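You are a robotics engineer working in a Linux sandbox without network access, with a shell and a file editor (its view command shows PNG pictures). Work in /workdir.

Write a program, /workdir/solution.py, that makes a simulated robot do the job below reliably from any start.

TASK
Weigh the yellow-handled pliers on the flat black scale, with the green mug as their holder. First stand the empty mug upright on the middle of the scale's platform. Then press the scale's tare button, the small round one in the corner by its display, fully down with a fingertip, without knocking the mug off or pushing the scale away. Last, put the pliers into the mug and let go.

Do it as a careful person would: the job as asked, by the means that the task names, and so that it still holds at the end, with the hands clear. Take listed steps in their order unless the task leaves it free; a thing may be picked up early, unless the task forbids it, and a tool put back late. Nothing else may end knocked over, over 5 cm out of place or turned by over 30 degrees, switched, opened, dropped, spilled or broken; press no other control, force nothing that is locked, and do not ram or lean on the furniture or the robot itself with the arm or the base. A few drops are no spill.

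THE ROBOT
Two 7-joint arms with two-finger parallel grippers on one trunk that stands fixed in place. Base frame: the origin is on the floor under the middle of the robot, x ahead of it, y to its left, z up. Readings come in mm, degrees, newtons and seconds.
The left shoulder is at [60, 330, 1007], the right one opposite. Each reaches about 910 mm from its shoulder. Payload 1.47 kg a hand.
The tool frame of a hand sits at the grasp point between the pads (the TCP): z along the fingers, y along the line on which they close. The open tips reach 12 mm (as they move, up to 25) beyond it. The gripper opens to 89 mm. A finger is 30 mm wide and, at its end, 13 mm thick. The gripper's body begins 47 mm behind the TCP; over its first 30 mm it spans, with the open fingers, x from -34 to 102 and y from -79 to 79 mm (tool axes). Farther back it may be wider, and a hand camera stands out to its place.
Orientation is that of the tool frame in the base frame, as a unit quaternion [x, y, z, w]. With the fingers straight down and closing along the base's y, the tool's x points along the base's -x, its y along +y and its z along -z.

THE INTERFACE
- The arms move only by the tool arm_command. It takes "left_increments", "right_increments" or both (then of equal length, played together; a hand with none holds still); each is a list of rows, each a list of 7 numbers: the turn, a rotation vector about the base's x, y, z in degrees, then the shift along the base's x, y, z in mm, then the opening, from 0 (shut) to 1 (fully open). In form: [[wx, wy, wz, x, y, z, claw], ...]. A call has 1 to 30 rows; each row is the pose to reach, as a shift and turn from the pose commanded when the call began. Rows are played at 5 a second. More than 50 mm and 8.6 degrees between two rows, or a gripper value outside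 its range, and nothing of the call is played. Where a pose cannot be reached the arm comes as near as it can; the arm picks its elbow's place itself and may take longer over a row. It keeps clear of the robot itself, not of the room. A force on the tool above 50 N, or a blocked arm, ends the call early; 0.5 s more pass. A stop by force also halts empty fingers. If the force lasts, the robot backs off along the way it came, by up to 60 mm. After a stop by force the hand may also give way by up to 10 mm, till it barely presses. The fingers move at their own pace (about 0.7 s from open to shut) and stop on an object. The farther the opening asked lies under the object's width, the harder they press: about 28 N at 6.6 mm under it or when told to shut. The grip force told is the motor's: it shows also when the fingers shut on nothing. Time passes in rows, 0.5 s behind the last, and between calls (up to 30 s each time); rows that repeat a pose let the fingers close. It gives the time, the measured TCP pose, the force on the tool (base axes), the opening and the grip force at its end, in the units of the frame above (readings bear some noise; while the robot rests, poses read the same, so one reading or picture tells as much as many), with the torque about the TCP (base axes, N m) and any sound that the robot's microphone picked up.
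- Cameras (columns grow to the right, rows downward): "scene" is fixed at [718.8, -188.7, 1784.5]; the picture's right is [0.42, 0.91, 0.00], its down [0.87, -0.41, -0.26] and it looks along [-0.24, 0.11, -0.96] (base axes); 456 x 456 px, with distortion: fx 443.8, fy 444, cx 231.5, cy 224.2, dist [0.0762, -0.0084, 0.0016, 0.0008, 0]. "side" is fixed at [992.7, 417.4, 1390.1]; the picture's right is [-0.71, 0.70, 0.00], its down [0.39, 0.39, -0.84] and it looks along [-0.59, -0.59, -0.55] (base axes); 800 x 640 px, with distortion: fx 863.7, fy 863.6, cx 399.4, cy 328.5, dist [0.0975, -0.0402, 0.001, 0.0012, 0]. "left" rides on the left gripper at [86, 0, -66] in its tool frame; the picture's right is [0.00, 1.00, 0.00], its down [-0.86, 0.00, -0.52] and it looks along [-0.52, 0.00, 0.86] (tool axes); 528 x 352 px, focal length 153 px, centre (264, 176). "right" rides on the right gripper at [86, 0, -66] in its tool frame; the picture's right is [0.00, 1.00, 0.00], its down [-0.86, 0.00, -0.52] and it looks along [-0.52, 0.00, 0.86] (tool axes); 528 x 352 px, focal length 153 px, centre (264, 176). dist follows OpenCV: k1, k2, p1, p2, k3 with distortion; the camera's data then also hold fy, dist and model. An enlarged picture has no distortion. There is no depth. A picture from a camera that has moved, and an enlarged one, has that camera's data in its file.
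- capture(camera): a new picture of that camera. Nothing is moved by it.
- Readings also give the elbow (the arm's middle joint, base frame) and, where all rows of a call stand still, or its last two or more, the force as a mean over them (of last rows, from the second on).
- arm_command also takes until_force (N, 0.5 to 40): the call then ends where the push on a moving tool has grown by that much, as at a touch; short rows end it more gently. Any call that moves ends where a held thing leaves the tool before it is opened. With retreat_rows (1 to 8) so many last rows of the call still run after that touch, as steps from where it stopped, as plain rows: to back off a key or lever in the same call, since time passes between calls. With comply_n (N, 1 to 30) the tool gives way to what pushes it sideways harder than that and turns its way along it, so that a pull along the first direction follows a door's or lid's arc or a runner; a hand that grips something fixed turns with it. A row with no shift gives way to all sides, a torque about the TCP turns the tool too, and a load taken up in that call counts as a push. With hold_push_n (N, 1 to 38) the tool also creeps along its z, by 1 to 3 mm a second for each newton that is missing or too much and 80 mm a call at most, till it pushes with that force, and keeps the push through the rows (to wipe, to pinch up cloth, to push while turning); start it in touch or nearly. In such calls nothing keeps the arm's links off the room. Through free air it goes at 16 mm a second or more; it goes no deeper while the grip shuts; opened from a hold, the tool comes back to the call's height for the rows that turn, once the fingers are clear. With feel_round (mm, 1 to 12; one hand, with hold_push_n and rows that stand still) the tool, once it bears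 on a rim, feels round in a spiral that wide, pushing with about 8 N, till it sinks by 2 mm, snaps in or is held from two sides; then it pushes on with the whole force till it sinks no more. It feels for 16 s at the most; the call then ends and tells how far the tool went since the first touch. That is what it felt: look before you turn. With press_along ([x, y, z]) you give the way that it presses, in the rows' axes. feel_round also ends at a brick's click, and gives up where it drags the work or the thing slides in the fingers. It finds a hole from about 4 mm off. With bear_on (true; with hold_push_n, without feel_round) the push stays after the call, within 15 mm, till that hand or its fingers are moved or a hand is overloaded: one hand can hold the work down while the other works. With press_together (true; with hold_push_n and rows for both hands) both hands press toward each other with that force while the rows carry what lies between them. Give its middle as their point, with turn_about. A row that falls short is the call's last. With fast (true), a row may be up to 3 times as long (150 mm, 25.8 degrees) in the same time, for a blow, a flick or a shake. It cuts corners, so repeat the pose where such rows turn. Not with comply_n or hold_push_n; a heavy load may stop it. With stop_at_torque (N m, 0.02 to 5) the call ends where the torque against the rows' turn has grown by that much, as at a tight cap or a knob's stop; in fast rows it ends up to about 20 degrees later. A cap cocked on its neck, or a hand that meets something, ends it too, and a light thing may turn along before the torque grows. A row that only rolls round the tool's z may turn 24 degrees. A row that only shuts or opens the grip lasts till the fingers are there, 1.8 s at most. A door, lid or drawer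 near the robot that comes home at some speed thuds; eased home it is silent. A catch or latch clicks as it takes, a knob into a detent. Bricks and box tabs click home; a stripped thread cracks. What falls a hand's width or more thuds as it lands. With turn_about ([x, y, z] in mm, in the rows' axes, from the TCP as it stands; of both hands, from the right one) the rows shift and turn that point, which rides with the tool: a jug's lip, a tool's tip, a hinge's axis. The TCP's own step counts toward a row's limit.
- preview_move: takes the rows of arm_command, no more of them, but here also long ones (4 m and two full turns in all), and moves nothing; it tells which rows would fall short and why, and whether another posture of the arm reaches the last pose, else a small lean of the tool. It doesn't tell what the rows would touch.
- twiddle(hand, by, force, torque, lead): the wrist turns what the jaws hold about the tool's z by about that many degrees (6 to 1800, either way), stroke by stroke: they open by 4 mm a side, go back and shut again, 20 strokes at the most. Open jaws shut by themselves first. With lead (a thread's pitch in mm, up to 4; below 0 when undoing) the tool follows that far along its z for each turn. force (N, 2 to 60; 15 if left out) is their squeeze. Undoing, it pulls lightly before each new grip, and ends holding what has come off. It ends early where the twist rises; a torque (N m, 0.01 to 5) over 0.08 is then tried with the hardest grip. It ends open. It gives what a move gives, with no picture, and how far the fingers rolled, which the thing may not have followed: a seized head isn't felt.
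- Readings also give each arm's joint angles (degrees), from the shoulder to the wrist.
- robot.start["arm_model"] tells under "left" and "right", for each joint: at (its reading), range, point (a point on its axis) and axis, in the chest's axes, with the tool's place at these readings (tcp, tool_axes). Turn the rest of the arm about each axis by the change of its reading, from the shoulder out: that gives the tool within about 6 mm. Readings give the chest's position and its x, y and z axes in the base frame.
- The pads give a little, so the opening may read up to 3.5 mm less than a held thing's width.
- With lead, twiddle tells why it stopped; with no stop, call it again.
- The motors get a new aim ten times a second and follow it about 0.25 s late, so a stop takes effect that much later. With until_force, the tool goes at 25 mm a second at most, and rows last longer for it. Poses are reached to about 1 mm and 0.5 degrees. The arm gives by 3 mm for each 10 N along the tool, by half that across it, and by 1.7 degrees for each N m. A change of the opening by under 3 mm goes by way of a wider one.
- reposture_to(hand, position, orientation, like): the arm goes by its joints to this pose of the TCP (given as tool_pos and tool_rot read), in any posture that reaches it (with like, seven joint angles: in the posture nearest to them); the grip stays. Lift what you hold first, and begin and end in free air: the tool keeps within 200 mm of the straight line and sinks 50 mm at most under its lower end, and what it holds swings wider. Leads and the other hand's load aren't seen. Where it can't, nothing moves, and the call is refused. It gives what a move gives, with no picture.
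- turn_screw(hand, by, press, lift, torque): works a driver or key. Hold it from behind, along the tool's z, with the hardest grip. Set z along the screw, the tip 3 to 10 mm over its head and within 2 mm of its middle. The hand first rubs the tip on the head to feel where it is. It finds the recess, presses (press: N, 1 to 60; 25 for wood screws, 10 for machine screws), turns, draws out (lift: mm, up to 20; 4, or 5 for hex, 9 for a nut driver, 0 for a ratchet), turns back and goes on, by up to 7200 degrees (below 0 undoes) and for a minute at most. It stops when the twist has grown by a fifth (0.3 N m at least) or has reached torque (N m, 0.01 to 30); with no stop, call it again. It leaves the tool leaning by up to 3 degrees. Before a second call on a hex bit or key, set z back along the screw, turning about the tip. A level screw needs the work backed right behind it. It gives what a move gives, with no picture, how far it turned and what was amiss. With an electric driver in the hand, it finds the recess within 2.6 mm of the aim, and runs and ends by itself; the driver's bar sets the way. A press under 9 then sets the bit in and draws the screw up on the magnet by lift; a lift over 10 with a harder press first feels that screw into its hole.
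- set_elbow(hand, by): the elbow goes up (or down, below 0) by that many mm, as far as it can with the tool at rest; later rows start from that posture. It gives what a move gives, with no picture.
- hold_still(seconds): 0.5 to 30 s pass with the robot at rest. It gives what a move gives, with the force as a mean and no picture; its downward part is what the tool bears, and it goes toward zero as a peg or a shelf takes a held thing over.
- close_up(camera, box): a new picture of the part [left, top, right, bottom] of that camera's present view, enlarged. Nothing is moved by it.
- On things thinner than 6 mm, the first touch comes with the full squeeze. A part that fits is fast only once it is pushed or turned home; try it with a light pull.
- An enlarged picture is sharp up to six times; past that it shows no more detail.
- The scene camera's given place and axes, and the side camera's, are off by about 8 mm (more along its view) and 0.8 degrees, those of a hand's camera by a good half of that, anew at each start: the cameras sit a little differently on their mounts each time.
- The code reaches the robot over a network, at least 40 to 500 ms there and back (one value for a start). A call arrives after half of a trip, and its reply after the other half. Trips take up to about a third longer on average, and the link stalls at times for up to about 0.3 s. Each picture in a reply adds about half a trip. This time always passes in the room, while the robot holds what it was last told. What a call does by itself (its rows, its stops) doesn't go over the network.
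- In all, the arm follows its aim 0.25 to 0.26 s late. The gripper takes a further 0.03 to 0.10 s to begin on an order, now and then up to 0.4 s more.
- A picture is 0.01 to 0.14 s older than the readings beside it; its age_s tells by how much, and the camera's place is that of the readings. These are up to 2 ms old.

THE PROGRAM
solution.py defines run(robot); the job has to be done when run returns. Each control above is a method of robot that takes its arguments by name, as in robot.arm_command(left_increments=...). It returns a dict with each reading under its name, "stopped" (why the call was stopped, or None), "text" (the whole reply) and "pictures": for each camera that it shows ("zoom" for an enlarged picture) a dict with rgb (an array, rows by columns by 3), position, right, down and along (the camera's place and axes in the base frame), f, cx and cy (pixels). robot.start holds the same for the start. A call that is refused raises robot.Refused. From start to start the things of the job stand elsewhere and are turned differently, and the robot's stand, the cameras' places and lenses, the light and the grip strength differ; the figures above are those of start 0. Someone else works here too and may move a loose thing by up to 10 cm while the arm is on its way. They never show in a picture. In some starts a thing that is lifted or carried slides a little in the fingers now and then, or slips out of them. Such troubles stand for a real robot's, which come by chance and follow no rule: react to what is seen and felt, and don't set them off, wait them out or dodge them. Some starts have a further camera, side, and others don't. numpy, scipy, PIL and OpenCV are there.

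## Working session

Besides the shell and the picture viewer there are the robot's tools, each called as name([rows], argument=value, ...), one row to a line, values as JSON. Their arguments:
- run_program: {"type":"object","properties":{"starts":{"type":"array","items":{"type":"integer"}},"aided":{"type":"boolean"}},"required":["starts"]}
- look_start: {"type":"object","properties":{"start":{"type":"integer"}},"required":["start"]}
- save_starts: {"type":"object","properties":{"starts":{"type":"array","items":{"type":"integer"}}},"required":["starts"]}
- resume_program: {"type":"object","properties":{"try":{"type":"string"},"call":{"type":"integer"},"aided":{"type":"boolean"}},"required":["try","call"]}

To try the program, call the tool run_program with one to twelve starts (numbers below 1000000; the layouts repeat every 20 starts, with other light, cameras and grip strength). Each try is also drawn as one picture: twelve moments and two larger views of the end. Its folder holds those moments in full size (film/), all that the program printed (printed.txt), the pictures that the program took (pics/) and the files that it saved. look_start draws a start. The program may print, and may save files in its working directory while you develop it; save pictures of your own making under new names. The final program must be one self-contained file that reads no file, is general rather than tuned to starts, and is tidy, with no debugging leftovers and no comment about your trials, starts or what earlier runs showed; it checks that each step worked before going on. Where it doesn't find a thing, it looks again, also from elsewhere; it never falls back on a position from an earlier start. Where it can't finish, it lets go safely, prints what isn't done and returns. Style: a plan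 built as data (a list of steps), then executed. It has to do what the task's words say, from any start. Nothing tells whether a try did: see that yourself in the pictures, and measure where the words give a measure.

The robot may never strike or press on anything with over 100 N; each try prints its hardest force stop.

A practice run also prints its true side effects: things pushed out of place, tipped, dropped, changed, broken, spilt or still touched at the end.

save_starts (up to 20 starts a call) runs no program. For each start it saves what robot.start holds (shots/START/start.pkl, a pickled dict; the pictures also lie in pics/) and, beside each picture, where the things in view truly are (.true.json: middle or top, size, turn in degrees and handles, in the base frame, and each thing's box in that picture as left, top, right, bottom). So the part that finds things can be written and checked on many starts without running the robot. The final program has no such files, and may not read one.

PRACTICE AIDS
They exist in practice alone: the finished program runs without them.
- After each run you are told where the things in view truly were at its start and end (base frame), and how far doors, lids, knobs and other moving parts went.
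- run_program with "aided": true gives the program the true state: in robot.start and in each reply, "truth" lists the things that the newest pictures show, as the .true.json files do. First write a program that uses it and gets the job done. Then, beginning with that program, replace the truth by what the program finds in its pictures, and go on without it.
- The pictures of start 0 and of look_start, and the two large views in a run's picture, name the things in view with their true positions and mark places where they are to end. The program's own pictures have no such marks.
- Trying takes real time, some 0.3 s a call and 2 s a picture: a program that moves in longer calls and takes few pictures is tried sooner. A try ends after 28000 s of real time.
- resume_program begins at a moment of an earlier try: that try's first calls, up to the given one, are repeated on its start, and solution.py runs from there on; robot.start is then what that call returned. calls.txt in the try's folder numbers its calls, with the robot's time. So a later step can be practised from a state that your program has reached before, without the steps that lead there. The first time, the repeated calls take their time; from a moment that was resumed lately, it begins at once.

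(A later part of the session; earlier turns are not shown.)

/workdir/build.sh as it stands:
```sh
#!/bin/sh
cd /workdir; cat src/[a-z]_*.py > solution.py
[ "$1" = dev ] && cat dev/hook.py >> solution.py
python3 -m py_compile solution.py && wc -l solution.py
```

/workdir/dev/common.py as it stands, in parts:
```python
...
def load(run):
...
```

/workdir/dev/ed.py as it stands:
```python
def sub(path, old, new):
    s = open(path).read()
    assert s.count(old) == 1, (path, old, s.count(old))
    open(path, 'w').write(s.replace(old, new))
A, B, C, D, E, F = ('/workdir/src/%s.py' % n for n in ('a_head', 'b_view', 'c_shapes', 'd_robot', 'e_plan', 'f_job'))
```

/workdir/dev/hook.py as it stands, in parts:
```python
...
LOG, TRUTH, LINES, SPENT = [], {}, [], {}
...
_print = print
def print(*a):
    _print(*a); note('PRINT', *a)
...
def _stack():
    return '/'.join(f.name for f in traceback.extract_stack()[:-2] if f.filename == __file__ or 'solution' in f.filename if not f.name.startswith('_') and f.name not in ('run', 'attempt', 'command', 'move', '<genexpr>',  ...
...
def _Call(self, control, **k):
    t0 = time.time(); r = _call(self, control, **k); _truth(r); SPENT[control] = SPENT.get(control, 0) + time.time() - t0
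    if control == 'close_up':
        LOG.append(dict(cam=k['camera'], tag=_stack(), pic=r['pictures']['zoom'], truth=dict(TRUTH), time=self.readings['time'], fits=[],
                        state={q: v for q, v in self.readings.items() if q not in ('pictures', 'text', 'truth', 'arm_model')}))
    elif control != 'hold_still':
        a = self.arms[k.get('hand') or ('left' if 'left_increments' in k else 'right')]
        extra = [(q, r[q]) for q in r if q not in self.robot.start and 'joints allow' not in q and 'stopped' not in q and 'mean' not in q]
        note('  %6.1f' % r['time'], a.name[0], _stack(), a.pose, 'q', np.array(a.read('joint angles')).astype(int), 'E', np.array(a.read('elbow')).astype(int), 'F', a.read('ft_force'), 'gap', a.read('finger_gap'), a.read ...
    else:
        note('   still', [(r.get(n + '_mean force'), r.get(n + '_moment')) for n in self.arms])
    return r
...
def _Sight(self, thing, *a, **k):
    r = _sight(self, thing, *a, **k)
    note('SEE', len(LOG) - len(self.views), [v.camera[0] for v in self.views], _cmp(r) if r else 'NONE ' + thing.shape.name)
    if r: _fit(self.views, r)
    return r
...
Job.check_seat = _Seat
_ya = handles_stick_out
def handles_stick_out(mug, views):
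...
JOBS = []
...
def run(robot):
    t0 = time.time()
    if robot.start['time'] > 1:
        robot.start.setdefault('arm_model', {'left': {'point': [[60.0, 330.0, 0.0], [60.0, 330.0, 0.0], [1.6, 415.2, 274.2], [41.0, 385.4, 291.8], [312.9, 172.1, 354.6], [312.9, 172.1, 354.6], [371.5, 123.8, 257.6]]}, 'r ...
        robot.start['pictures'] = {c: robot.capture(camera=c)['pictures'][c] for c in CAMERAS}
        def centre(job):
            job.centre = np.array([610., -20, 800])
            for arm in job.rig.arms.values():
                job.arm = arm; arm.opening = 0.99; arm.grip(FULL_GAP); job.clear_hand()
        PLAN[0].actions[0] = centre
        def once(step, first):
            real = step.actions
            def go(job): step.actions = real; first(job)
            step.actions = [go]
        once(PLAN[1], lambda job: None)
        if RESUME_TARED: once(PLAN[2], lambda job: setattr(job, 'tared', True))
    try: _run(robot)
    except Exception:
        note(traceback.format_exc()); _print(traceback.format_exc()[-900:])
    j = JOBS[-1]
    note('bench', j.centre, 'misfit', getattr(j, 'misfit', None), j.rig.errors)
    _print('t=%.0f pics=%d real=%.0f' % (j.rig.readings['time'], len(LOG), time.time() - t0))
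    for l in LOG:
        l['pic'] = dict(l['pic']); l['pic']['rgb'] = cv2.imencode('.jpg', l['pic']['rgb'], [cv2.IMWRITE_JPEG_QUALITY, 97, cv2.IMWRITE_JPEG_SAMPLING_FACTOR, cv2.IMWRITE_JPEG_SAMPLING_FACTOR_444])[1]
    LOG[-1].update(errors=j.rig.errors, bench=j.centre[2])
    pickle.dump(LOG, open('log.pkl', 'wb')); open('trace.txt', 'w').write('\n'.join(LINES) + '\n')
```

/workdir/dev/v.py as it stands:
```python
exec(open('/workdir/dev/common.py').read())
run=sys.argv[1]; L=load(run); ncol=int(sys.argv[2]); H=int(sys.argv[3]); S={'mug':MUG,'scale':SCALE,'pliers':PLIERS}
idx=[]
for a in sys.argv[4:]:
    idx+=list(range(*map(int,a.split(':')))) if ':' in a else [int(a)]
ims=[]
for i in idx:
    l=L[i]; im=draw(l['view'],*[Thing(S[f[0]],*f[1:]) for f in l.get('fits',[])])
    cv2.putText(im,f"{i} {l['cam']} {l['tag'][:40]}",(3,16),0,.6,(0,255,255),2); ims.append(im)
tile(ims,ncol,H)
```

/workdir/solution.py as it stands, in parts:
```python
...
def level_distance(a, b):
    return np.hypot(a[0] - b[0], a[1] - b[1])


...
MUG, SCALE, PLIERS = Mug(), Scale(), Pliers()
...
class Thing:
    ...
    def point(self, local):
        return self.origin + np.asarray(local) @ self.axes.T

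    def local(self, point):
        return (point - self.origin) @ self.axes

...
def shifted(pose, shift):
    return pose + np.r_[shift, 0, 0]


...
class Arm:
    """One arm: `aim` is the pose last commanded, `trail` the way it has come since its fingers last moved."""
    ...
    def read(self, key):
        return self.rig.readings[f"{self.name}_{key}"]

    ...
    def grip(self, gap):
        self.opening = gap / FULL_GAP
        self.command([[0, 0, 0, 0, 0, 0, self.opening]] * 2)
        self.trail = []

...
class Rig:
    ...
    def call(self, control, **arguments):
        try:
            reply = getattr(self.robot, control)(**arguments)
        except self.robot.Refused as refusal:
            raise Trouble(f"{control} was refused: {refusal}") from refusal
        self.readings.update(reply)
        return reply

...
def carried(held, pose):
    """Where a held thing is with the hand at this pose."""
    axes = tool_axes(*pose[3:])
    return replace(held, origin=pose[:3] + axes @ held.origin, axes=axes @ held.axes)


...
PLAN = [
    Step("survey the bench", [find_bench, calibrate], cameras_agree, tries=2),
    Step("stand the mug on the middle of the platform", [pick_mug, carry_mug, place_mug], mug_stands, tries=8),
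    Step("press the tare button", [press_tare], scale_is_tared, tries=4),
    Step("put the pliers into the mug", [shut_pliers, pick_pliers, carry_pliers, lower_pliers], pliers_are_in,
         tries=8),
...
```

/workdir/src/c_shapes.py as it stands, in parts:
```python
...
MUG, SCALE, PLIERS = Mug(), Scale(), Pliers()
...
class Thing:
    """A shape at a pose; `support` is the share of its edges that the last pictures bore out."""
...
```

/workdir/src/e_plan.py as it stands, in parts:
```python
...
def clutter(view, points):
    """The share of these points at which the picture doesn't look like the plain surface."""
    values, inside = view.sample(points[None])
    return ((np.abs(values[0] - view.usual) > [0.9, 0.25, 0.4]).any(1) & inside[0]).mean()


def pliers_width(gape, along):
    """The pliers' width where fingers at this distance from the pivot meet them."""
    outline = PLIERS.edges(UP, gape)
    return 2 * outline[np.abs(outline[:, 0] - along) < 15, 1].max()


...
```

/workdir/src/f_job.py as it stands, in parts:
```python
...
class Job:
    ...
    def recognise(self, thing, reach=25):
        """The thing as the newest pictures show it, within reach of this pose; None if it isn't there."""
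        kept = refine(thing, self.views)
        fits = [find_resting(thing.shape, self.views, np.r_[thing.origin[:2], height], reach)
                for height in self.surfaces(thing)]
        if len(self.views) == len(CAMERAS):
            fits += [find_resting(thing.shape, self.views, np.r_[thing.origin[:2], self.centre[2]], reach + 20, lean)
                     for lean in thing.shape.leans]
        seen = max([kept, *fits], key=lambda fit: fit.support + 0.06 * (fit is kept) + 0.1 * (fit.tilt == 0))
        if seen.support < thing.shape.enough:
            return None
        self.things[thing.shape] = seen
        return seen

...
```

```bash
cd /workdir && python3 - <<'EOF'
exec(open('/workdir/dev/ed.py').read())
sub(F, "0.1 * (fit.tilt == 0))", "0.13 * (fit.tilt < 0.1))")
open('/workdir/dev/sab.py','w').write('''
# ================================================================ SABOTAGE
RNG = np.random.default_rng()
SAB = dict(mug=RNG.uniform(2, 28), pliers=RNG.choice([0, 0, 0, 1, 3, 3]), frac=RNG.uniform(0.15, 1), leg=0)
_move = Arm.move
def _Move(self, pose, pace=30.0, guard=None):
    job, st, at = JOBS[-1], _stack(), None
    path = np.linspace(self.aim, pose, 60)
    if 'carry_mug' in st and SAB['mug']:
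        for p in path:
            out = np.abs(job.things[SCALE].local(carried(job.held, p).point((0, 0, -95))))[:2] - SCALE.HALF_SIZE
            if out.max() < SAB['mug']: at = p; _print('SAB mug %.0f' % SAB['mug']); SAB['mug'] = None; break
    if 'carry_pliers' in st and SAB['pliers'] is not None and (np.abs(pose - self.aim).max() > 20):
        SAB['leg'] += 1 + (SAB['leg'] == 2)
        if SAB['leg'] > SAB['pliers']:
            if SAB['pliers'] == 0:
                roll = TRUTH['duct tape roll']['centre']
                at = min(path, key=lambda p: level_distance(carried(job.held, p).point((20, 0, 0)), roll))
                at = shifted(at, np.r_[(np.array(roll) - carried(job.held, at).point((RNG.uniform(-10, 110), 0, 0)))[:2] * RNG.uniform(0.3, 0.8), 0])
            else: at = path[int(59 * SAB['frac'])]
            _print('SAB pliers', SAB['pliers'], '%.2f' % SAB['frac']); SAB['pliers'] = None
    if at is None: return _move(self, pose, pace, guard)
    _move(self, at, pace, guard)
    keep = self.opening
    self.grip(min(89, self.read('finger_gap') + 9)); self.rig.call('hold_still', seconds=1); self.opening = min(keep, 0.3)
    self.rig.readings.update({'stopped': 'sabotage', self.name + '_finger_force': 0})
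    return False
Arm.move = _Move
''')
sub('/workdir/build.sh', '[ "$1" = dev ] && cat dev/hook.py >> solution.py', '[ -n "$1" ] && cat dev/hook.py >> solution.py\n[ "$1" = sab ] && cat dev/sab.py >> solution.py')
sub('/workdir/dev/hook.py', "_ya = handles_stick_out", '''_fr = find_resting
def find_resting(shape, views, spot, reach, lean=0):
    r = _fr(shape, views, spot, reach, lean); FITS.append('%d:%.2f/%.0f' % (lean, r.support, r.tilt)); return r
FITS = []
_ya = handles_stick_out''')
sub('/workdir/dev/hook.py', "'NONE ' + thing.shape.name)\n", "'NONE ' + thing.shape.name, *(FITS if len(FITS) > 2 else ())); FITS.clear()\n")
sub('/workdir/dev/hook.py', "        PLAN[0].actions[0] = centre\n", "        PLAN[0].actions[0] = centre\n")
sub('/workdir/dev/hook.py', "    t0 = time.time()\n    if robot.start", "    t0 = time.time()\n    for step in PLAN: step.tries = min(step.tries, 4)\n    if robot.start")
EOF
./build.sh sab; python3 - <<'EOF'
import pickle
L=pickle.load(open('/workdir/runs/011_start23/log.pkl','rb')); print(L[-1]['truth']['duct tape roll'])
EOF
```

```text
1299 solution.py
{'name': 'duct tape roll', 'centre': [532.0, -124.0, 825.0], 'size': [97.0, 97.0, 50.0], 'yaw': -52.0, 'tilt': 0, 'foot_top_z': [800.0, 850.0]}
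```

run_program(starts=[41,42,43,44,45,46,47,48], aided=true)

```text
start 41: the program ran to its end; ended at 189 s after 119 calls; force stops 0; side effects: mug tipped; picture: runs/013_start41/film.png
truly, at the start (base frame, mm): mug middle [769.0, 66.0, 847.0], turned 42.0 degrees; kitchen scale pan top [580.0, 118.0, 818.0], turned 0.0 degrees; kitchen scale tare button middle [635.0, 14.0, 819.0], slid to -0.0 (shut 0.0, open 2.0); pliers middle [598.0, -275.0, 808.0], turned 29.0 degrees; duct tape roll middle [532.0, -124.0, 825.0], turned -52.0 degrees; pliers handle middle [618.0, -291.0, 809.0], turned to 0.0 degrees (shut 0.0, open 28.0); roller wheel middle [558.0, -389.0, 816.0], turned to -0.2 degrees (shut 0.0, open 360.0); kitchen scale middle [580.0, 100.0, 809.0], turned 0.0 degrees
truly, at the end (base frame, mm): mug middle [748.0, 59.0, 830.0], turned 70.0 degrees; kitchen scale pan top [580.0, 118.0, 818.0], turned 0.0 degrees; kitchen scale tare button middle [635.0, 14.0, 819.0], slid to -0.0 (shut 0.0, open 2.0); pliers middle [598.0, -275.0, 808.0], turned 29.0 degrees; roller wheel middle [558.0, -389.0, 816.0], turned to -0.2 degrees (shut 0.0, open 360.0); seam roller middle [519.0, -451.0, 812.0], turned -122.0 degrees; pliers handle middle [618.0, -291.0, 809.0], turned to 0.0 degrees (shut 0.0, open 28.0); duct tape roll middle [532.0, -124.0, 825.0], turned -52.0 degrees; tape release button middle [596.0, -532.0, 817.0], slid to -0.0 (shut 0.0, open 3.0); tape measure middle [573.0, -559.0, 817.0], turned -21.0 degrees; tape strip middle [699.0, -410.0, 800.0], turned -86.0 degrees; measuring tape middle [610.0, -601.0, 817.0], slid to 44.0 (shut 0.0, open 50.0); kitchen scale middle [580.0, 100.0, 809.0], turned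 0.0 degrees; pencil middle [325.0, -605.0, 804.0], turned -98.0 degrees; measuring tape middle [657.0, -619.0, 817.0], slid to 50.0 (shut 0.0, open 50.0); tape strip middle [705.0, -118.0, 800.0], turned -87.0 degrees
truly, parts that move: kitchen scale tare button slides from 0 (shut) to 2 (open) mm: -0 at the start, -0 to -0 on the way, -0 at the end; pliers handle turns from 0 (shut) to 28 (open) degrees: 0 at the start, 0 to 0 on the way, 0 at the end; roller wheel turns from 0 (shut) to 360 (open) degrees: -0.2 at the start, -0.2 to -0.2 on the way, -0.2 at the end; tape release button slides from 0 (shut) to 3 (open) mm: -0 at the start, -0 to -0 on the way, -0 at the end; measuring tape slides from 0 (shut) to 50 (open) mm: 44 at the start, 44 to 50 on the way, 50 at the end
SAB mug 13
stand the mug on the middle of the platform: the right arm stopped: sabotage
stand the mug on the middle of the platform: the right arm stopped: stopped in row 5 (right hand): the force on the tool changed by as much as was asked; the commanded pose now lies on the row's line, as far along as the tool got
stand the mug on the middle of the platform: the right arm stopped: stopped in row 4 (right hand): the force on the tool changed by as much as was asked; the commanded pose now lies on the row's line, as far along as the tool got
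stand the mug on the middle of the platform: the mug can't be seen at the expected place
Not done: stand the mug on the middle of the platform; press the tare button; put the pliers into the mug
t=188 pics=72 real=346

start 42: the program ran to its end; ended at 1490 s after 846 calls; force stops 0; side effects: mug tipped; picture: runs/013_start42/film.png
truly, at the start (base frame, mm): mug middle [853.0, 26.0, 847.0], turned 88.0 degrees; kitchen scale pan top [580.0, 118.0, 818.0], turned 0.0 degrees; kitchen scale tare button middle [635.0, 14.0, 819.0], slid to -0.0 (shut 0.0, open 2.0); pliers middle [594.0, -247.0, 808.0], turned 8.0 degrees; duct tape roll middle [532.0, -124.0, 825.0], turned -52.0 degrees; kitchen scale middle [580.0, 100.0, 809.0], turned 0.0 degrees; pliers handle middle [607.0, -270.0, 809.0], turned to 0.0 degrees (shut 0.0, open 28.0); roller wheel middle [558.0, -389.0, 816.0], turned to -0.2 degrees (shut 0.0, open 360.0)
truly, at the end (base frame, mm): mug middle [760.0, 113.0, 831.0], turned 92.0 degrees; kitchen scale pan top [580.0, 118.0, 818.0], turned 0.0 degrees; kitchen scale tare button middle [635.0, 14.0, 819.0], slid to -0.0 (shut 0.0, open 2.0); pliers middle [594.0, -247.0, 808.0], turned 8.0 degrees; roller wheel middle [558.0, -389.0, 816.0], turned to -0.2 degrees (shut 0.0, open 360.0); seam roller middle [519.0, -451.0, 812.0], turned -122.0 degrees; pliers handle middle [607.0, -270.0, 809.0], turned to 0.0 degrees (shut 0.0, open 28.0); tape release button middle [596.0, -532.0, 817.0], slid to -0.0 (shut 0.0, open 3.0); tape measure middle [573.0, -559.0, 817.0], turned -21.0 degrees; duct tape roll middle [532.0, -124.0, 825.0], turned -52.0 degrees; tape strip middle [699.0, -410.0, 800.0], turned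 -86.0 degrees; measuring tape middle [610.0, -601.0, 817.0], slid to 44.0 (shut 0.0, open 50.0); kitchen scale middle [580.0, 100.0, 809.0], turned 0.0 degrees; pencil middle [325.0, -605.0, 804.0], turned -98.0 degrees; measuring tape middle [657.0, -619.0, 817.0], slid to 50.0 (shut 0.0, open 50.0)
truly, parts that move: kitchen scale tare button slides from 0 (shut) to 2 (open) mm: -0 at the start, -0 to -0 on the way, -0 at the end; pliers handle turns from 0 (shut) to 28 (open) degrees: 0 at the start, 0 to 0 on the way, 0 at the end; roller wheel turns from 0 (shut) to 360 (open) degrees: -0.2 at the start, -0.2 to -0.2 on the way, -0.2 at the end; tape release button slides from 0 (shut) to 3 (open) mm: -0 at the start, -0 to -0 on the way, -0 at the end; measuring tape slides from 0 (shut) to 50 (open) mm: 44 at the start, 44 to 50 on the way, 50 at the end
SAB mug 11
stand the mug on the middle of the platform: the right arm stopped: sabotage
stand the mug on the middle of the platform: can't find the mug
stand the mug on the middle of the platform: can't find the mug
stand the mug on the middle of the platform: can't find the mug
stand the mug on the middle of the platform: can't find the mug
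stand the mug on the middle of the platform: can't find the mug
stand the mug on the middle of the platform: can't find the mug
stand the mug on the middle of the platform: can't find the mug
Not done: stand the mug on the middle of the platform; press the tare button; put the pliers into the mug
t=1469 pics=778 real=2507

start 43: the program ran to its end; ended at 1067 s after 632 calls; force stops 0; side effects: mug tipped; picture: runs/013_start43/film.png
truly, at the start (base frame, mm): mug middle [752.0, 16.0, 847.0], turned 1.0 degrees; kitchen scale pan top [580.0, 118.0, 818.0], turned 0.0 degrees; kitchen scale tare button middle [635.0, 14.0, 819.0], slid to -0.0 (shut 0.0, open 2.0); pliers middle [557.0, -267.0, 808.0], turned 146.0 degrees; duct tape roll middle [532.0, -124.0, 825.0], turned -52.0 degrees; kitchen scale middle [580.0, 100.0, 809.0], turned 0.0 degrees; pliers handle middle [562.0, -242.0, 809.0], turned to 0.0 degrees (shut 0.0, open 28.0)
truly, at the end (base frame, mm): mug middle [751.0, 102.0, 831.0], turned 103.0 degrees; kitchen scale pan top [580.0, 118.0, 818.0], turned 0.0 degrees; kitchen scale tare button middle [635.0, 14.0, 819.0], slid to -0.0 (shut 0.0, open 2.0); pliers middle [557.0, -267.0, 808.0], turned 146.0 degrees; roller wheel middle [558.0, -389.0, 816.0], turned to -0.2 degrees (shut 0.0, open 360.0); seam roller middle [519.0, -451.0, 812.0], turned -122.0 degrees; pliers handle middle [562.0, -242.0, 809.0], turned to 0.0 degrees (shut 0.0, open 28.0); duct tape roll middle [532.0, -124.0, 825.0], turned -52.0 degrees; tape release button middle [596.0, -532.0, 817.0], slid to -0.0 (shut 0.0, open 3.0); tape measure middle [573.0, -559.0, 817.0], turned -21.0 degrees; tape strip middle [699.0, -410.0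, 800.0], turned -86.0 degrees; measuring tape middle [610.0, -601.0, 817.0], slid to 44.0 (shut 0.0, open 50.0); kitchen scale middle [580.0, 100.0, 809.0], turned 0.0 degrees; pencil middle [325.0, -605.0, 804.0], turned -98.0 degrees; measuring tape middle [657.0, -619.0, 817.0], slid to 50.0 (shut 0.0, open 50.0); tape strip middle [705.0, -118.0, 800.0], turned -87.0 degrees
truly, parts that move: kitchen scale tare button slides from 0 (shut) to 2 (open) mm: -0 at the start, -0 to -0 on the way, -0 at the end; pliers handle turns from 0 (shut) to 28 (open) degrees: 0 at the start, 0 to 0 on the way, 0 at the end; roller wheel turns from 0 (shut) to 360 (open) degrees: -0.2 at the start, -0.2 to -0.2 on the way, -0.2 at the end; tape release button slides from 0 (shut) to 3 (open) mm: -0 at the start, -0 to -0 on the way, -0 at the end; measuring tape slides from 0 (shut) to 50 (open) mm: 44 at the start, 44 to 50 on the way, 50 at the end
stand the mug on the middle of the platform: the mug can't be seen at the expected place
SAB mug 19
stand the mug on the middle of the platform: the left arm stopped: sabotage
stand the mug on the middle of the platform: can't find the mug
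stand the mug on the middle of the platform: can't find the mug
stand the mug on the middle of the platform: can't find the mug
stand the mug on the middle of the platform: can't find the mug
stand the mug on the middle of the platform: can't find the mug
Not done: stand the mug on the middle of the platform; press the tare button; put the pliers into the mug
t=1042 pics=572 real=1809

start 44: the program ran to its end; ended at 134 s after 89 calls; force stops 0; side effects: mug tipped; picture: runs/013_start44/film.png
truly, at the start (base frame, mm): mug middle [773.0, 78.0, 847.0], turned -41.0 degrees; kitchen scale pan top [580.0, 168.0, 818.0], turned 0.0 degrees; kitchen scale tare button middle [635.0, 64.0, 819.0], slid to -0.0 (shut 0.0, open 2.0); pliers middle [580.0, -223.0, 808.0], turned -121.0 degrees; duct tape roll middle [532.0, -74.0, 825.0], turned -52.0 degrees; pliers handle middle [554.0, -220.0, 809.0], turned to 0.0 degrees (shut 0.0, open 28.0); roller wheel middle [558.0, -339.0, 816.0], turned to -0.2 degrees (shut 0.0, open 360.0)
truly, at the end (base frame, mm): mug middle [753.0, 157.0, 830.0], turned -73.0 degrees; kitchen scale pan top [580.0, 168.0, 818.0], turned 0.0 degrees; kitchen scale tare button middle [635.0, 64.0, 819.0], slid to -0.0 (shut 0.0, open 2.0); pliers middle [580.0, -223.0, 808.0], turned -121.0 degrees; roller wheel middle [558.0, -339.0, 816.0], turned to -0.2 degrees (shut 0.0, open 360.0); seam roller middle [519.0, -401.0, 812.0], turned -122.0 degrees; pliers handle middle [554.0, -220.0, 809.0], turned to 0.0 degrees (shut 0.0, open 28.0); tape release button middle [596.0, -482.0, 817.0], slid to -0.0 (shut 0.0, open 3.0); tape measure middle [573.0, -509.0, 817.0], turned -21.0 degrees; tape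 strip middle [699.0, -360.0, 800.0], turned -86.0 degrees; kitchen scale middle [580.0, 150.0, 809.0], turned 0.0 degrees; duct tape roll middle [532.0, -74.0, 825.0], turned -52.0 degrees; pencil middle [325.0, -555.0, 804.0], turned -98.0 degrees; measuring tape middle [657.0, -569.0, 817.0], slid to 50.0 (shut 0.0, open 50.0); eraser middle [375.0, -630.0, 806.0], turned -65.0 degrees; paint brush middle [260.0, -580.0, 808.0], turned 94.0 degrees
truly, parts that move: kitchen scale tare button slides from 0 (shut) to 2 (open) mm: -0 at the start, -0 to -0 on the way, -0 at the end; pliers handle turns from 0 (shut) to 28 (open) degrees: 0 at the start, 0 to 0 on the way, 0 at the end; roller wheel turns from 0 (shut) to 360 (open) degrees: -0.2 at the start, -0.2 to -0.2 on the way, -0.2 at the end; measuring tape slides from 0 (shut) to 50 (open) mm: 50 at the start, 44 to 50 on the way, 50 at the end; tape release button slides from 0 (shut) to 3 (open) mm: -0 at the start, -0 to -0 on the way, -0 at the end
SAB mug 4
stand the mug on the middle of the platform: the left arm stopped: sabotage
stand the mug on the middle of the platform: the arms have no way to grip the mug
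stand the mug on the middle of the platform: the arms have no way to grip the mug
stand the mug on the middle of the platform: the arms have no way to grip the mug
Not done: stand the mug on the middle of the platform; press the tare button; put the pliers into the mug
t=73 pics=65 real=311

start 45: the program ran to its end; ended at 378 s after 231 calls; force stops 0; side effects: none; picture: runs/013_start45/film.png
truly, at the start (base frame, mm): mug middle [775.0, 5.0, 847.0], turned 82.0 degrees; kitchen scale pan top [580.0, 68.0, 818.0], turned 0.0 degrees; kitchen scale tare button middle [635.0, -36.0, 819.0], slid to -0.0 (shut 0.0, open 2.0); pliers middle [579.0, -295.0, 808.0], turned 2.0 degrees; duct tape roll middle [532.0, -174.0, 825.0], turned -52.0 degrees; pliers handle middle [590.0, -319.0, 809.0], turned to 0.0 degrees (shut 0.0, open 28.0); kitchen scale middle [580.0, 50.0, 809.0], turned 0.0 degrees
truly, at the end (base frame, mm): mug middle [593.0, 78.0, 865.0], turned 38.0 degrees; kitchen scale pan top [580.0, 68.0, 818.0], turned 0.0 degrees; kitchen scale tare button middle [635.0, -36.0, 819.0], slid to -0.0 (shut 0.0, open 2.0); pliers middle [577.0, -212.0, 809.0], turned 46.0 degrees; roller wheel middle [558.0, -439.0, 816.0], turned to -0.2 degrees (shut 0.0, open 360.0); seam roller middle [519.0, -501.0, 812.0], turned -122.0 degrees; tape release button middle [596.0, -582.0, 817.0], slid to -0.0 (shut 0.0, open 3.0); tape measure middle [573.0, -609.0, 817.0], turned -21.0 degrees; pliers handle middle [602.0, -221.0, 809.0], turned to 0.0 degrees (shut 0.0, open 28.0); duct tape roll middle [523.0, -162.0, 825.0], turned -47.0 degrees; tape strip middle [699.0, -460.0, 800.0], turned -86.0 degrees; pencil middle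 [325.0, -655.0, 804.0], turned -98.0 degrees; kitchen scale middle [580.0, 50.0, 809.0], turned 0.0 degrees; measuring tape middle [657.0, -669.0, 817.0], slid to 50.0 (shut 0.0, open 50.0)
truly, parts that move: kitchen scale tare button slides from 0 (shut) to 2 (open) mm: -0 at the start, -0 to 2 on the way, -0 at the end; pliers handle turns from 0 (shut) to 28 (open) degrees: 0 at the start, 0 to 0 on the way, 0 at the end; roller wheel turns from 0 (shut) to 360 (open) degrees: -0.2 at the start, -0.2 to -0.2 on the way, -0.2 at the end; measuring tape slides from 0 (shut) to 50 (open) mm: 50 at the start, 44 to 50 on the way, 50 at the end; tape release button slides from 0 (shut) to 3 (open) mm: -0 at the start, -0 to -0 on the way, -0 at the end
SAB mug 27
stand the mug on the middle of the platform: the right arm stopped: sabotage
SAB pliers 0 0.33
put the pliers into the mug: the right arm stopped: sabotage
put the pliers into the mug: the right arm stopped: stopped in row 4 (right hand): the force on the tool changed by as much as was asked; the commanded pose now lies on the row's line, as far along as the tool got
put the pliers into the mug: can't see how the hand holds the pliers
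put the pliers into the mug: the right arm stopped: stopped in row 4 (right hand): the force on the tool changed by as much as was asked; the commanded pose now lies on the row's line, as far along as the tool got
Not done: put the pliers into the mug
t=372 pics=122 real=625

start 46: the program ran to its end; ended at 488 s after 306 calls; force stops 0; side effects: none; picture: runs/013_start46/film.png
truly, at the start (base frame, mm): mug middle [882.0, 44.0, 847.0], turned 69.0 degrees; kitchen scale pan top [580.0, 168.0, 818.0], turned 0.0 degrees; kitchen scale tare button middle [635.0, 64.0, 819.0], slid to -0.0 (shut 0.0, open 2.0); pliers middle [530.0, -240.0, 808.0], turned -37.0 degrees; duct tape roll middle [532.0, -74.0, 825.0], turned -52.0 degrees; kitchen scale middle [580.0, 150.0, 809.0], turned 0.0 degrees; pliers handle middle [524.0, -265.0, 809.0], turned to 0.0 degrees (shut 0.0, open 28.0)
truly, at the end (base frame, mm): mug middle [596.0, 171.0, 865.0], turned 8.0 degrees; kitchen scale pan top [580.0, 168.0, 818.0], turned 0.0 degrees; kitchen scale tare button middle [635.0, 64.0, 819.0], slid to -0.0 (shut 0.0, open 2.0); pliers middle [578.0, 181.0, 899.0], turned 45.0 degrees; roller wheel middle [558.0, -339.0, 816.0], turned to -0.2 degrees (shut 0.0, open 360.0); seam roller middle [519.0, -401.0, 812.0], turned -122.0 degrees; pliers handle middle [598.0, 167.0, 908.0], turned to 0.1 degrees (shut 0.0, open 28.0); tape release button middle [596.0, -482.0, 817.0], slid to -0.0 (shut 0.0, open 3.0); tape measure middle [573.0, -509.0, 817.0], turned -21.0 degrees; tape strip middle [699.0, -360.0, 800.0], turned -86.0 degrees; measuring tape middle [610.0, -551.0, 817.0], slid to 44.0 (shut 0.0, open 50.0); kitchen scale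 middle [580.0, 150.0, 809.0], turned 0.0 degrees; duct tape roll middle [531.0, -74.0, 825.0], turned -52.0 degrees; pencil middle [325.0, -555.0, 804.0], turned -98.0 degrees; measuring tape middle [657.0, -569.0, 817.0], slid to 50.0 (shut 0.0, open 50.0); eraser middle [375.0, -630.0, 806.0], turned -65.0 degrees
truly, parts that move: kitchen scale tare button slides from 0 (shut) to 2 (open) mm: -0 at the start, -0 to 2 on the way, -0 at the end; pliers handle turns from 0 (shut) to 28 (open) degrees: 0 at the start, 0 to 28 on the way, 0.1 at the end; roller wheel turns from 0 (shut) to 360 (open) degrees: -0.2 at the start, -0.2 to -0.2 on the way, -0.2 at the end; tape release button slides from 0 (shut) to 3 (open) mm: -0 at the start, -0 to -0 on the way, -0 at the end; measuring tape slides from 0 (shut) to 50 (open) mm: 44 at the start, 44 to 50 on the way, 50 at the end
SAB mug 24
stand the mug on the middle of the platform: the right arm stopped: sabotage
stand the mug on the middle of the platform: the mug slid in the fingers
put the pliers into the mug: the pliers can't be seen at the expected place
put the pliers into the mug: the right arm stopped: stopped in row 8 (right hand): the held thing left the tool; the commanded pose is now the measured one
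SAB pliers 0 0.68
put the pliers into the mug: the right arm stopped: sabotage
Done.
t=482 pics=156 real=778

start 47: the program ran to its end; ended at 416 s after 283 calls; force stops 0; side effects: mug tipped; picture: runs/013_start47/film.png
truly, at the start (base frame, mm): mug middle [886.0, 51.0, 847.0], turned -32.0 degrees; kitchen scale pan top [580.0, 168.0, 818.0], turned 0.0 degrees; kitchen scale tare button middle [635.0, 64.0, 819.0], slid to -0.0 (shut 0.0, open 2.0); pliers middle [581.0, -275.0, 808.0], turned 5.0 degrees; duct tape roll middle [532.0, -74.0, 825.0], turned -52.0 degrees; roller wheel middle [558.0, -339.0, 816.0], turned to -0.2 degrees (shut 0.0, open 360.0); pliers handle middle [594.0, -298.0, 809.0], turned to 0.0 degrees (shut 0.0, open 28.0); kitchen scale middle [580.0, 150.0, 809.0], turned 0.0 degrees; seam roller middle [519.0, -401.0, 812.0], turned -122.0 degrees
truly, at the end (base frame, mm): mug middle [748.0, 177.0, 830.0], turned -53.0 degrees; kitchen scale pan top [580.0, 168.0, 818.0], turned 0.0 degrees; kitchen scale tare button middle [635.0, 64.0, 819.0], slid to -0.0 (shut 0.0, open 2.0); pliers middle [581.0, -275.0, 808.0], turned 5.0 degrees; seam roller middle [519.0, -401.0, 812.0], turned -122.0 degrees; roller wheel middle [558.0, -339.0, 816.0], turned to -0.2 degrees (shut 0.0, open 360.0); pliers handle middle [594.0, -298.0, 809.0], turned to 0.0 degrees (shut 0.0, open 28.0); tape release button middle [596.0, -482.0, 817.0], slid to -0.0 (shut 0.0, open 3.0); tape measure middle [573.0, -509.0, 817.0], turned -21.0 degrees; measuring tape middle [610.0, -551.0, 817.0], slid to 44.0 (shut 0.0, open 50.0); tape strip middle [699.0, -360.0, 800.0], turned -86.0 degrees; kitchen scale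 middle [580.0, 150.0, 809.0], turned 0.0 degrees; pencil middle [325.0, -555.0, 804.0], turned -98.0 degrees; measuring tape middle [657.0, -569.0, 817.0], slid to 50.0 (shut 0.0, open 50.0); duct tape roll middle [532.0, -74.0, 825.0], turned -52.0 degrees; eraser middle [375.0, -630.0, 806.0], turned -65.0 degrees
truly, parts that move: kitchen scale tare button slides from 0 (shut) to 2 (open) mm: -0 at the start, -0 to -0 on the way, -0 at the end; roller wheel turns from 0 (shut) to 360 (open) degrees: -0.2 at the start, -0.2 to -0.2 on the way, -0.2 at the end; pliers handle turns from 0 (shut) to 28 (open) degrees: 0 at the start, 0 to 0 on the way, 0 at the end; tape release button slides from 0 (shut) to 3 (open) mm: -0 at the start, -0 to -0 on the way, -0 at the end; measuring tape slides from 0 (shut) to 50 (open) mm: 44 at the start, 44 to 50 on the way, 50 at the end
SAB mug 14
stand the mug on the middle of the platform: the left arm stopped: sabotage
stand the mug on the middle of the platform: can't find the mug
stand the mug on the middle of the platform: the mug can't be seen at the expected place
stand the mug on the middle of the platform: the mug can't be seen at the expected place
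stand the mug on the middle of the platform: the mug can't be seen at the expected place
Not done: stand the mug on the middle of the platform; press the tare button; put the pliers into the mug
t=415 pics=228 real=827

start 48: the program ran to its end; ended at 391 s after 219 calls; force stops 0; side effects: none; picture: runs/013_start48/film.png
truly, at the start (base frame, mm): mug middle [799.0, 27.0, 847.0], turned 139.0 degrees; kitchen scale pan top [580.0, 118.0, 818.0], turned 0.0 degrees; kitchen scale tare button middle [635.0, 14.0, 819.0], slid to -0.0 (shut 0.0, open 2.0); pliers middle [580.0, -273.0, 808.0], turned -121.0 degrees; kitchen scale middle [580.0, 100.0, 809.0], turned 0.0 degrees; duct tape roll middle [532.0, -124.0, 825.0], turned -52.0 degrees; pliers handle middle [554.0, -270.0, 809.0], turned to 0.0 degrees (shut 0.0, open 28.0)
truly, at the end (base frame, mm): mug middle [566.0, 129.0, 865.0], turned 153.0 degrees; kitchen scale pan top [580.0, 118.0, 818.0], turned 0.0 degrees; kitchen scale tare button middle [635.0, 14.0, 819.0], slid to -0.0 (shut 0.0, open 2.0); pliers middle [582.0, 133.0, 899.0], turned 46.0 degrees; roller wheel middle [558.0, -389.0, 816.0], turned to -0.2 degrees (shut 0.0, open 360.0); seam roller middle [519.0, -451.0, 812.0], turned -122.0 degrees; pliers handle middle [603.0, 119.0, 908.0], turned to 0.7 degrees (shut 0.0, open 28.0); tape release button middle [596.0, -532.0, 817.0], slid to -0.0 (shut 0.0, open 3.0); tape measure middle [573.0, -559.0, 817.0], turned -21.0 degrees; tape strip middle [699.0, -410.0, 800.0], turned -86.0 degrees; duct tape roll middle [532.0, -123.0, 825.0], turned -52.0 degrees; measuring tape middle [610.0, -601.0, 817.0], slid to 44.0 (shut 0.0, open 50.0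); kitchen scale middle [580.0, 100.0, 809.0], turned 0.0 degrees; pencil middle [325.0, -605.0, 804.0], turned -98.0 degrees; measuring tape middle [657.0, -619.0, 817.0], slid to 50.0 (shut 0.0, open 50.0)
truly, parts that move: kitchen scale tare button slides from 0 (shut) to 2 (open) mm: -0 at the start, -0 to 2 on the way, -0 at the end; pliers handle turns from 0 (shut) to 28 (open) degrees: 0 at the start, 0 to 0.7 on the way, 0.7 at the end; roller wheel turns from 0 (shut) to 360 (open) degrees: -0.2 at the start, -0.2 to -0.2 on the way, -0.2 at the end; tape release button slides from 0 (shut) to 3 (open) mm: -0 at the start, -0 to -0 on the way, -0 at the end; measuring tape slides from 0 (shut) to 50 (open) mm: 44 at the start, 44 to 50 on the way, 50 at the end
SAB mug 3
stand the mug on the middle of the platform: the left arm stopped: sabotage
SAB pliers 0 0.36
put the pliers into the mug: the right arm stopped: sabotage
put the pliers into the mug: the pliers can't be seen at the expected place
Done.
t=383 pics=115 real=608
```

```bash
cd /workdir && for s in 45 48; do grep -v still runs/013_start$s/trace.txt | sed -n '/sabotage/,$p' | grep -E "SEE.*'l', 'r'.*(pliers|mug)|PRINT|SEAT.*pliers|lift|force on" | sed -E 's/ q \[[^]]*\]//; s/ E \[[^]]*\]//; s/ +/ /g; s/stopped in (row [0-9]+).*/\1/; s/ERR.*ttilt/tt/; s/straddle_pliers.//' | grep -vE "mug \[5[0-9.]+ +[0-9.]+ 91|place_mug|press_tare|PRINT.*row" | cut -c1-190; echo; done
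```

```text
PRINT stand the mug on the middle of the platform: the right arm stopped: sabotage
SEE 29 ['s', 'l', 'r'] NONE mug 0:0.03/0 0:0.03/0 14:0.06/29 26:0.08/34
SEE 35 ['s', 'l', 'r'] mug [729.6 37.6 892.4] yaw 24 tilt 39 gape 0 s 0.54 tt 41 0:0.10/0 0:0.12/0 14:0.53/39 26:0.54/39
SEE 38 ['s', 'l', 'r'] mug [729.6 37.6 892.4] yaw 24 tilt 39 gape 0 s 0.57 tt 41 0:0.13/0 0:0.14/0 14:0.59/40 26:0.59/40
 102.5 r pick_mug/lift/grip [714.4 34.9 874.1 23.6 45.1] F [0.0, 1.1, 0.9] gap 78.5 22.6 
 104.3 r pick_mug/lift/go [715. 34. 911.7 23.5 45.1] F [0.9, 0.6, -2.3] gap 77.0 22.1 
SEE 66 ['s', 'l', 'r'] pliers [ 527.3 -306.3 808.3] yaw 2 tilt 0 gape 1 s 0.75 tt 0 0:0.75/0 -40:0.29/37 -25:0.47/15 -12:0.61/4 12:0.79/2 25:0.54/12 40:0.42/39
 208.0 r pick_pliers/lift/grip [ 611. -301.6 823.8 2.3 0.1] F [0.9, 0.3, 0.5] gap 58.2 23.1 
 210.8 r pick_pliers/lift/go [ 611.2 -301.9 897.7 2.3 0.1] F [-0.9, -0.2, -1.7] gap 58.2 23.0 
PRINT put the pliers into the mug: the right arm stopped: sabotage
SEE 82 ['s', 'l', 'r'] pliers [ 549.1 -255.6 808.3] yaw 47 tilt 0 gape 1 s 0.72 tt 1 0:0.73/0 -40:0.38/22 -25:0.42/18 -12:0.73/2 12:0.73/2 25:0.69/6 40:0.53/27
 255.9 r pick_pliers/approach/go [ 616.4 -185.3 866.2 46.5 -0.3] F [-0.7, 0.3, 0.9] gap 78.3 0.2 row 4
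SEE 93 ['s', 'l', 'r'] pliers [ 549.1 -255.5 808.3] yaw 46 tilt 0 gape 1 s 0.76 tt 1 0:0.76/0 -40:0.35/24 -25:0.44/17 -12:0.77/1 12:0.75/3 25:0.75/4 40:0.55/23
 297.3 r pick_pliers/lift/grip [ 623.3 -177.7 823.3 46.4 0. ] F [-0.8, -0.4, 0.2] gap 56.4 22.6 
 300.1 r pick_pliers/lift/go [ 622.6 -177.3 898.2 46.4 0.2] F [-0.5, 0.4, -1.5] gap 56.4 23.2 
PRINT put the pliers into the mug: can't see how the hand holds the pliers
SEE 111 ['s', 'l', 'r'] pliers [ 547.2 -255.6 808.3] yaw 46 tilt 0 gape 1 s 0.75 tt 0 0:0.75/0 -40:0.36/25 -25:0.43/15 -12:0.74/2 12:0.76/2 25:0.71/5 40:0.58/22
 364.7 r pick_pliers/approach/go [ 610.5 -189.8 869.6 46.5 15. ] F [-0.8, -0.5, 0.6] gap 78.0 0.9 row 4
PRINT Not done: put the pliers into the mug

PRINT stand the mug on the middle of the platform: the left arm stopped: sabotage
SEE 29 ['s', 'l', 'r'] NONE mug 0:0.05/0 0:0.06/0 14:0.09/14 26:0.08/42
SEE 35 ['s', 'l', 'r'] NONE mug 0:0.08/0 0:0.07/0 14:0.13/13 26:0.17/24
SEE 38 ['s', 'l', 'r'] mug [718.8 70.1 898.9] yaw 150 tilt 23 gape 0 s 0.59 tt 24 0:0.22/0 0:0.23/0 14:0.59/23 26:0.58/23
SEE 41 ['s', 'l', 'r'] mug [718.8 70.1 898.9] yaw 151 tilt 23 gape 0 s 0.61 tt 24 0:0.21/0 0:0.25/0 14:0.60/23 26:0.60/23
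 125.4 l pick_mug/lift/grip [711.2 69.5 883.8 -21.6 5. ] F [-0.5, -1.9, 1.8] gap 82.7 28.4 
 127.3 l pick_mug/lift/go [709.7 70.1 917. -21.6 4.9] F [0.7, 0.9, -3.0] gap 81.7 28.0 
SEE 69 ['s', 'l', 'r'] pliers [ 598.8 -223.1 808.3] yaw -120 tilt 0 gape 1 s 0.79 tt 0 0:0.79/0 -40:0.42/39 -25:0.44/21 -12:0.81/3 12:0.81/2 25:0.47/18 40:0.41/32
 238.8 r pick_pliers/lift/grip [ 555.6 -297. 824. -120.4 0.1] F [-0.5, -0.6, -0.7] gap 58.1 27.8 
 241.7 r pick_pliers/lift/go [ 554.1 -298.1 898.1 -120.4 0.2] F [-0.6, -0.9, -1.8] gap 58.1 28.2 
PRINT put the pliers into the mug: the right arm stopped: sabotage
SEE 85 ['s', 'l', 'r'] pliers [ 540.6 -153.1 808.3] yaw -24 tilt 0 gape 1 s 0.47 tt 23 0:0.46/0 0:0.47/0 -40:0.29/39 -25:0.41/15 -12:0.46/6 12:0.62/21 25:0.64/22 40:0.51/29
PRINT put the pliers into the mug: the pliers can't be seen at the expected place
SEE 96 ['s', 'l', 'r'] pliers [ 554.7 -147.9 856.6] yaw -29 tilt 22 gape 0 s 0.67 tt 23 0:0.46/0 0:0.47/0 -40:0.28/40 -25:0.41/17 -12:0.45/5 12:0.65/21 25:0.67/22 40:0.56/27
 344.8 r pick_pliers/lift/grip [ 616.6 -180.1 847.9 -28.9 -7.1] F [1.0, 0.0, 0.7] gap 58.1 27.5 
 347.7 r pick_pliers/lift/go [ 616.2 -179.8 922.2 -28.9 -7.1] F [-0.6, -0.9, -2.1] gap 58.1 28.0 
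SEAT 103 pliers [644.9 -96.9 973. ] yaw 21 tilt 73 gape 2 s 0.56 tt 77 shift [-1.3 -1.9 -5.4] turn [ 1. -5.2 -0.1]
SEAT 105 pliers [579.6 118.6 976. ] yaw 39 tilt 83 gape 1 s 0.56 tt 82 shift [1.2 0.3 2.8] turn [0.8 4.6 0.2]
 374.6 r lower_pliers [578.6 116.1 929.1 40.9 93.6] F [-0.1, 0.2, -0.7] gap 58.1 27.8 row 28
PRINT Done.
```

```bash
cd /workdir && python3 dev/v.py 013_start45 4 330 82:87 && python3 - <<'EOF'
exec(open('/workdir/dev/common.py').read())
L=load('013_start45'); f=[f for f in L[82]['fits']][-1]; p=Thing(PLIERS,*f[1:])
for along in (85,73,97,62,108,22,34,-20):
    gap=pliers_width(0,along)+14
    for z in (0,20,40):
        fp=p.point([(along + x, side * (gap / 2 + y), z) for x in range(-18, 19, 4) for y in range(2, 23, 4) for side in (1, -1)])
        print(along,z,['%.2f'%clutter(L[i]['view'],fp) for i in (82,83,84)],end=' ')
    print()
EOF
```

```text
85 0 ['0.16', '0.27', '0.32'] 85 20 ['0.21', '0.33', '0.23'] 85 40 ['0.27', '0.17', '0.17'] 
73 0 ['0.29', '0.29', '0.40'] 73 20 ['0.33', '0.38', '0.36'] 73 40 ['0.38', '0.24', '0.24'] 
97 0 ['0.03', '0.12', '0.19'] 97 20 ['0.09', '0.41', '0.15'] 97 40 ['0.14', '0.12', '0.18'] 
62 0 ['0.39', '0.34', '0.43'] 62 20 ['0.40', '0.35', '0.43'] 62 40 ['0.33', '0.32', '0.34'] 
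108 0 ['0.02', '0.01', '0.10'] 108 20 ['0.01', '0.35', '0.16'] 108 40 ['0.04', '0.14', '0.33'] 
22 0 ['0.24', '0.50', '0.46'] 22 20 ['0.27', '0.49', '0.47'] 22 40 ['0.20', '0.10', '0.44'] 
34 0 ['0.28', '0.46', '0.47'] 34 20 ['0.29', '0.50', '0.44'] 34 40 ['0.19', '0.22', '0.42'] 
-20 0 ['0.03', '0.23', '0.05'] -20 20 ['0.03', '0.01', '0.02'] -20 40 ['0.01', '0.00', '0.12'] 
```

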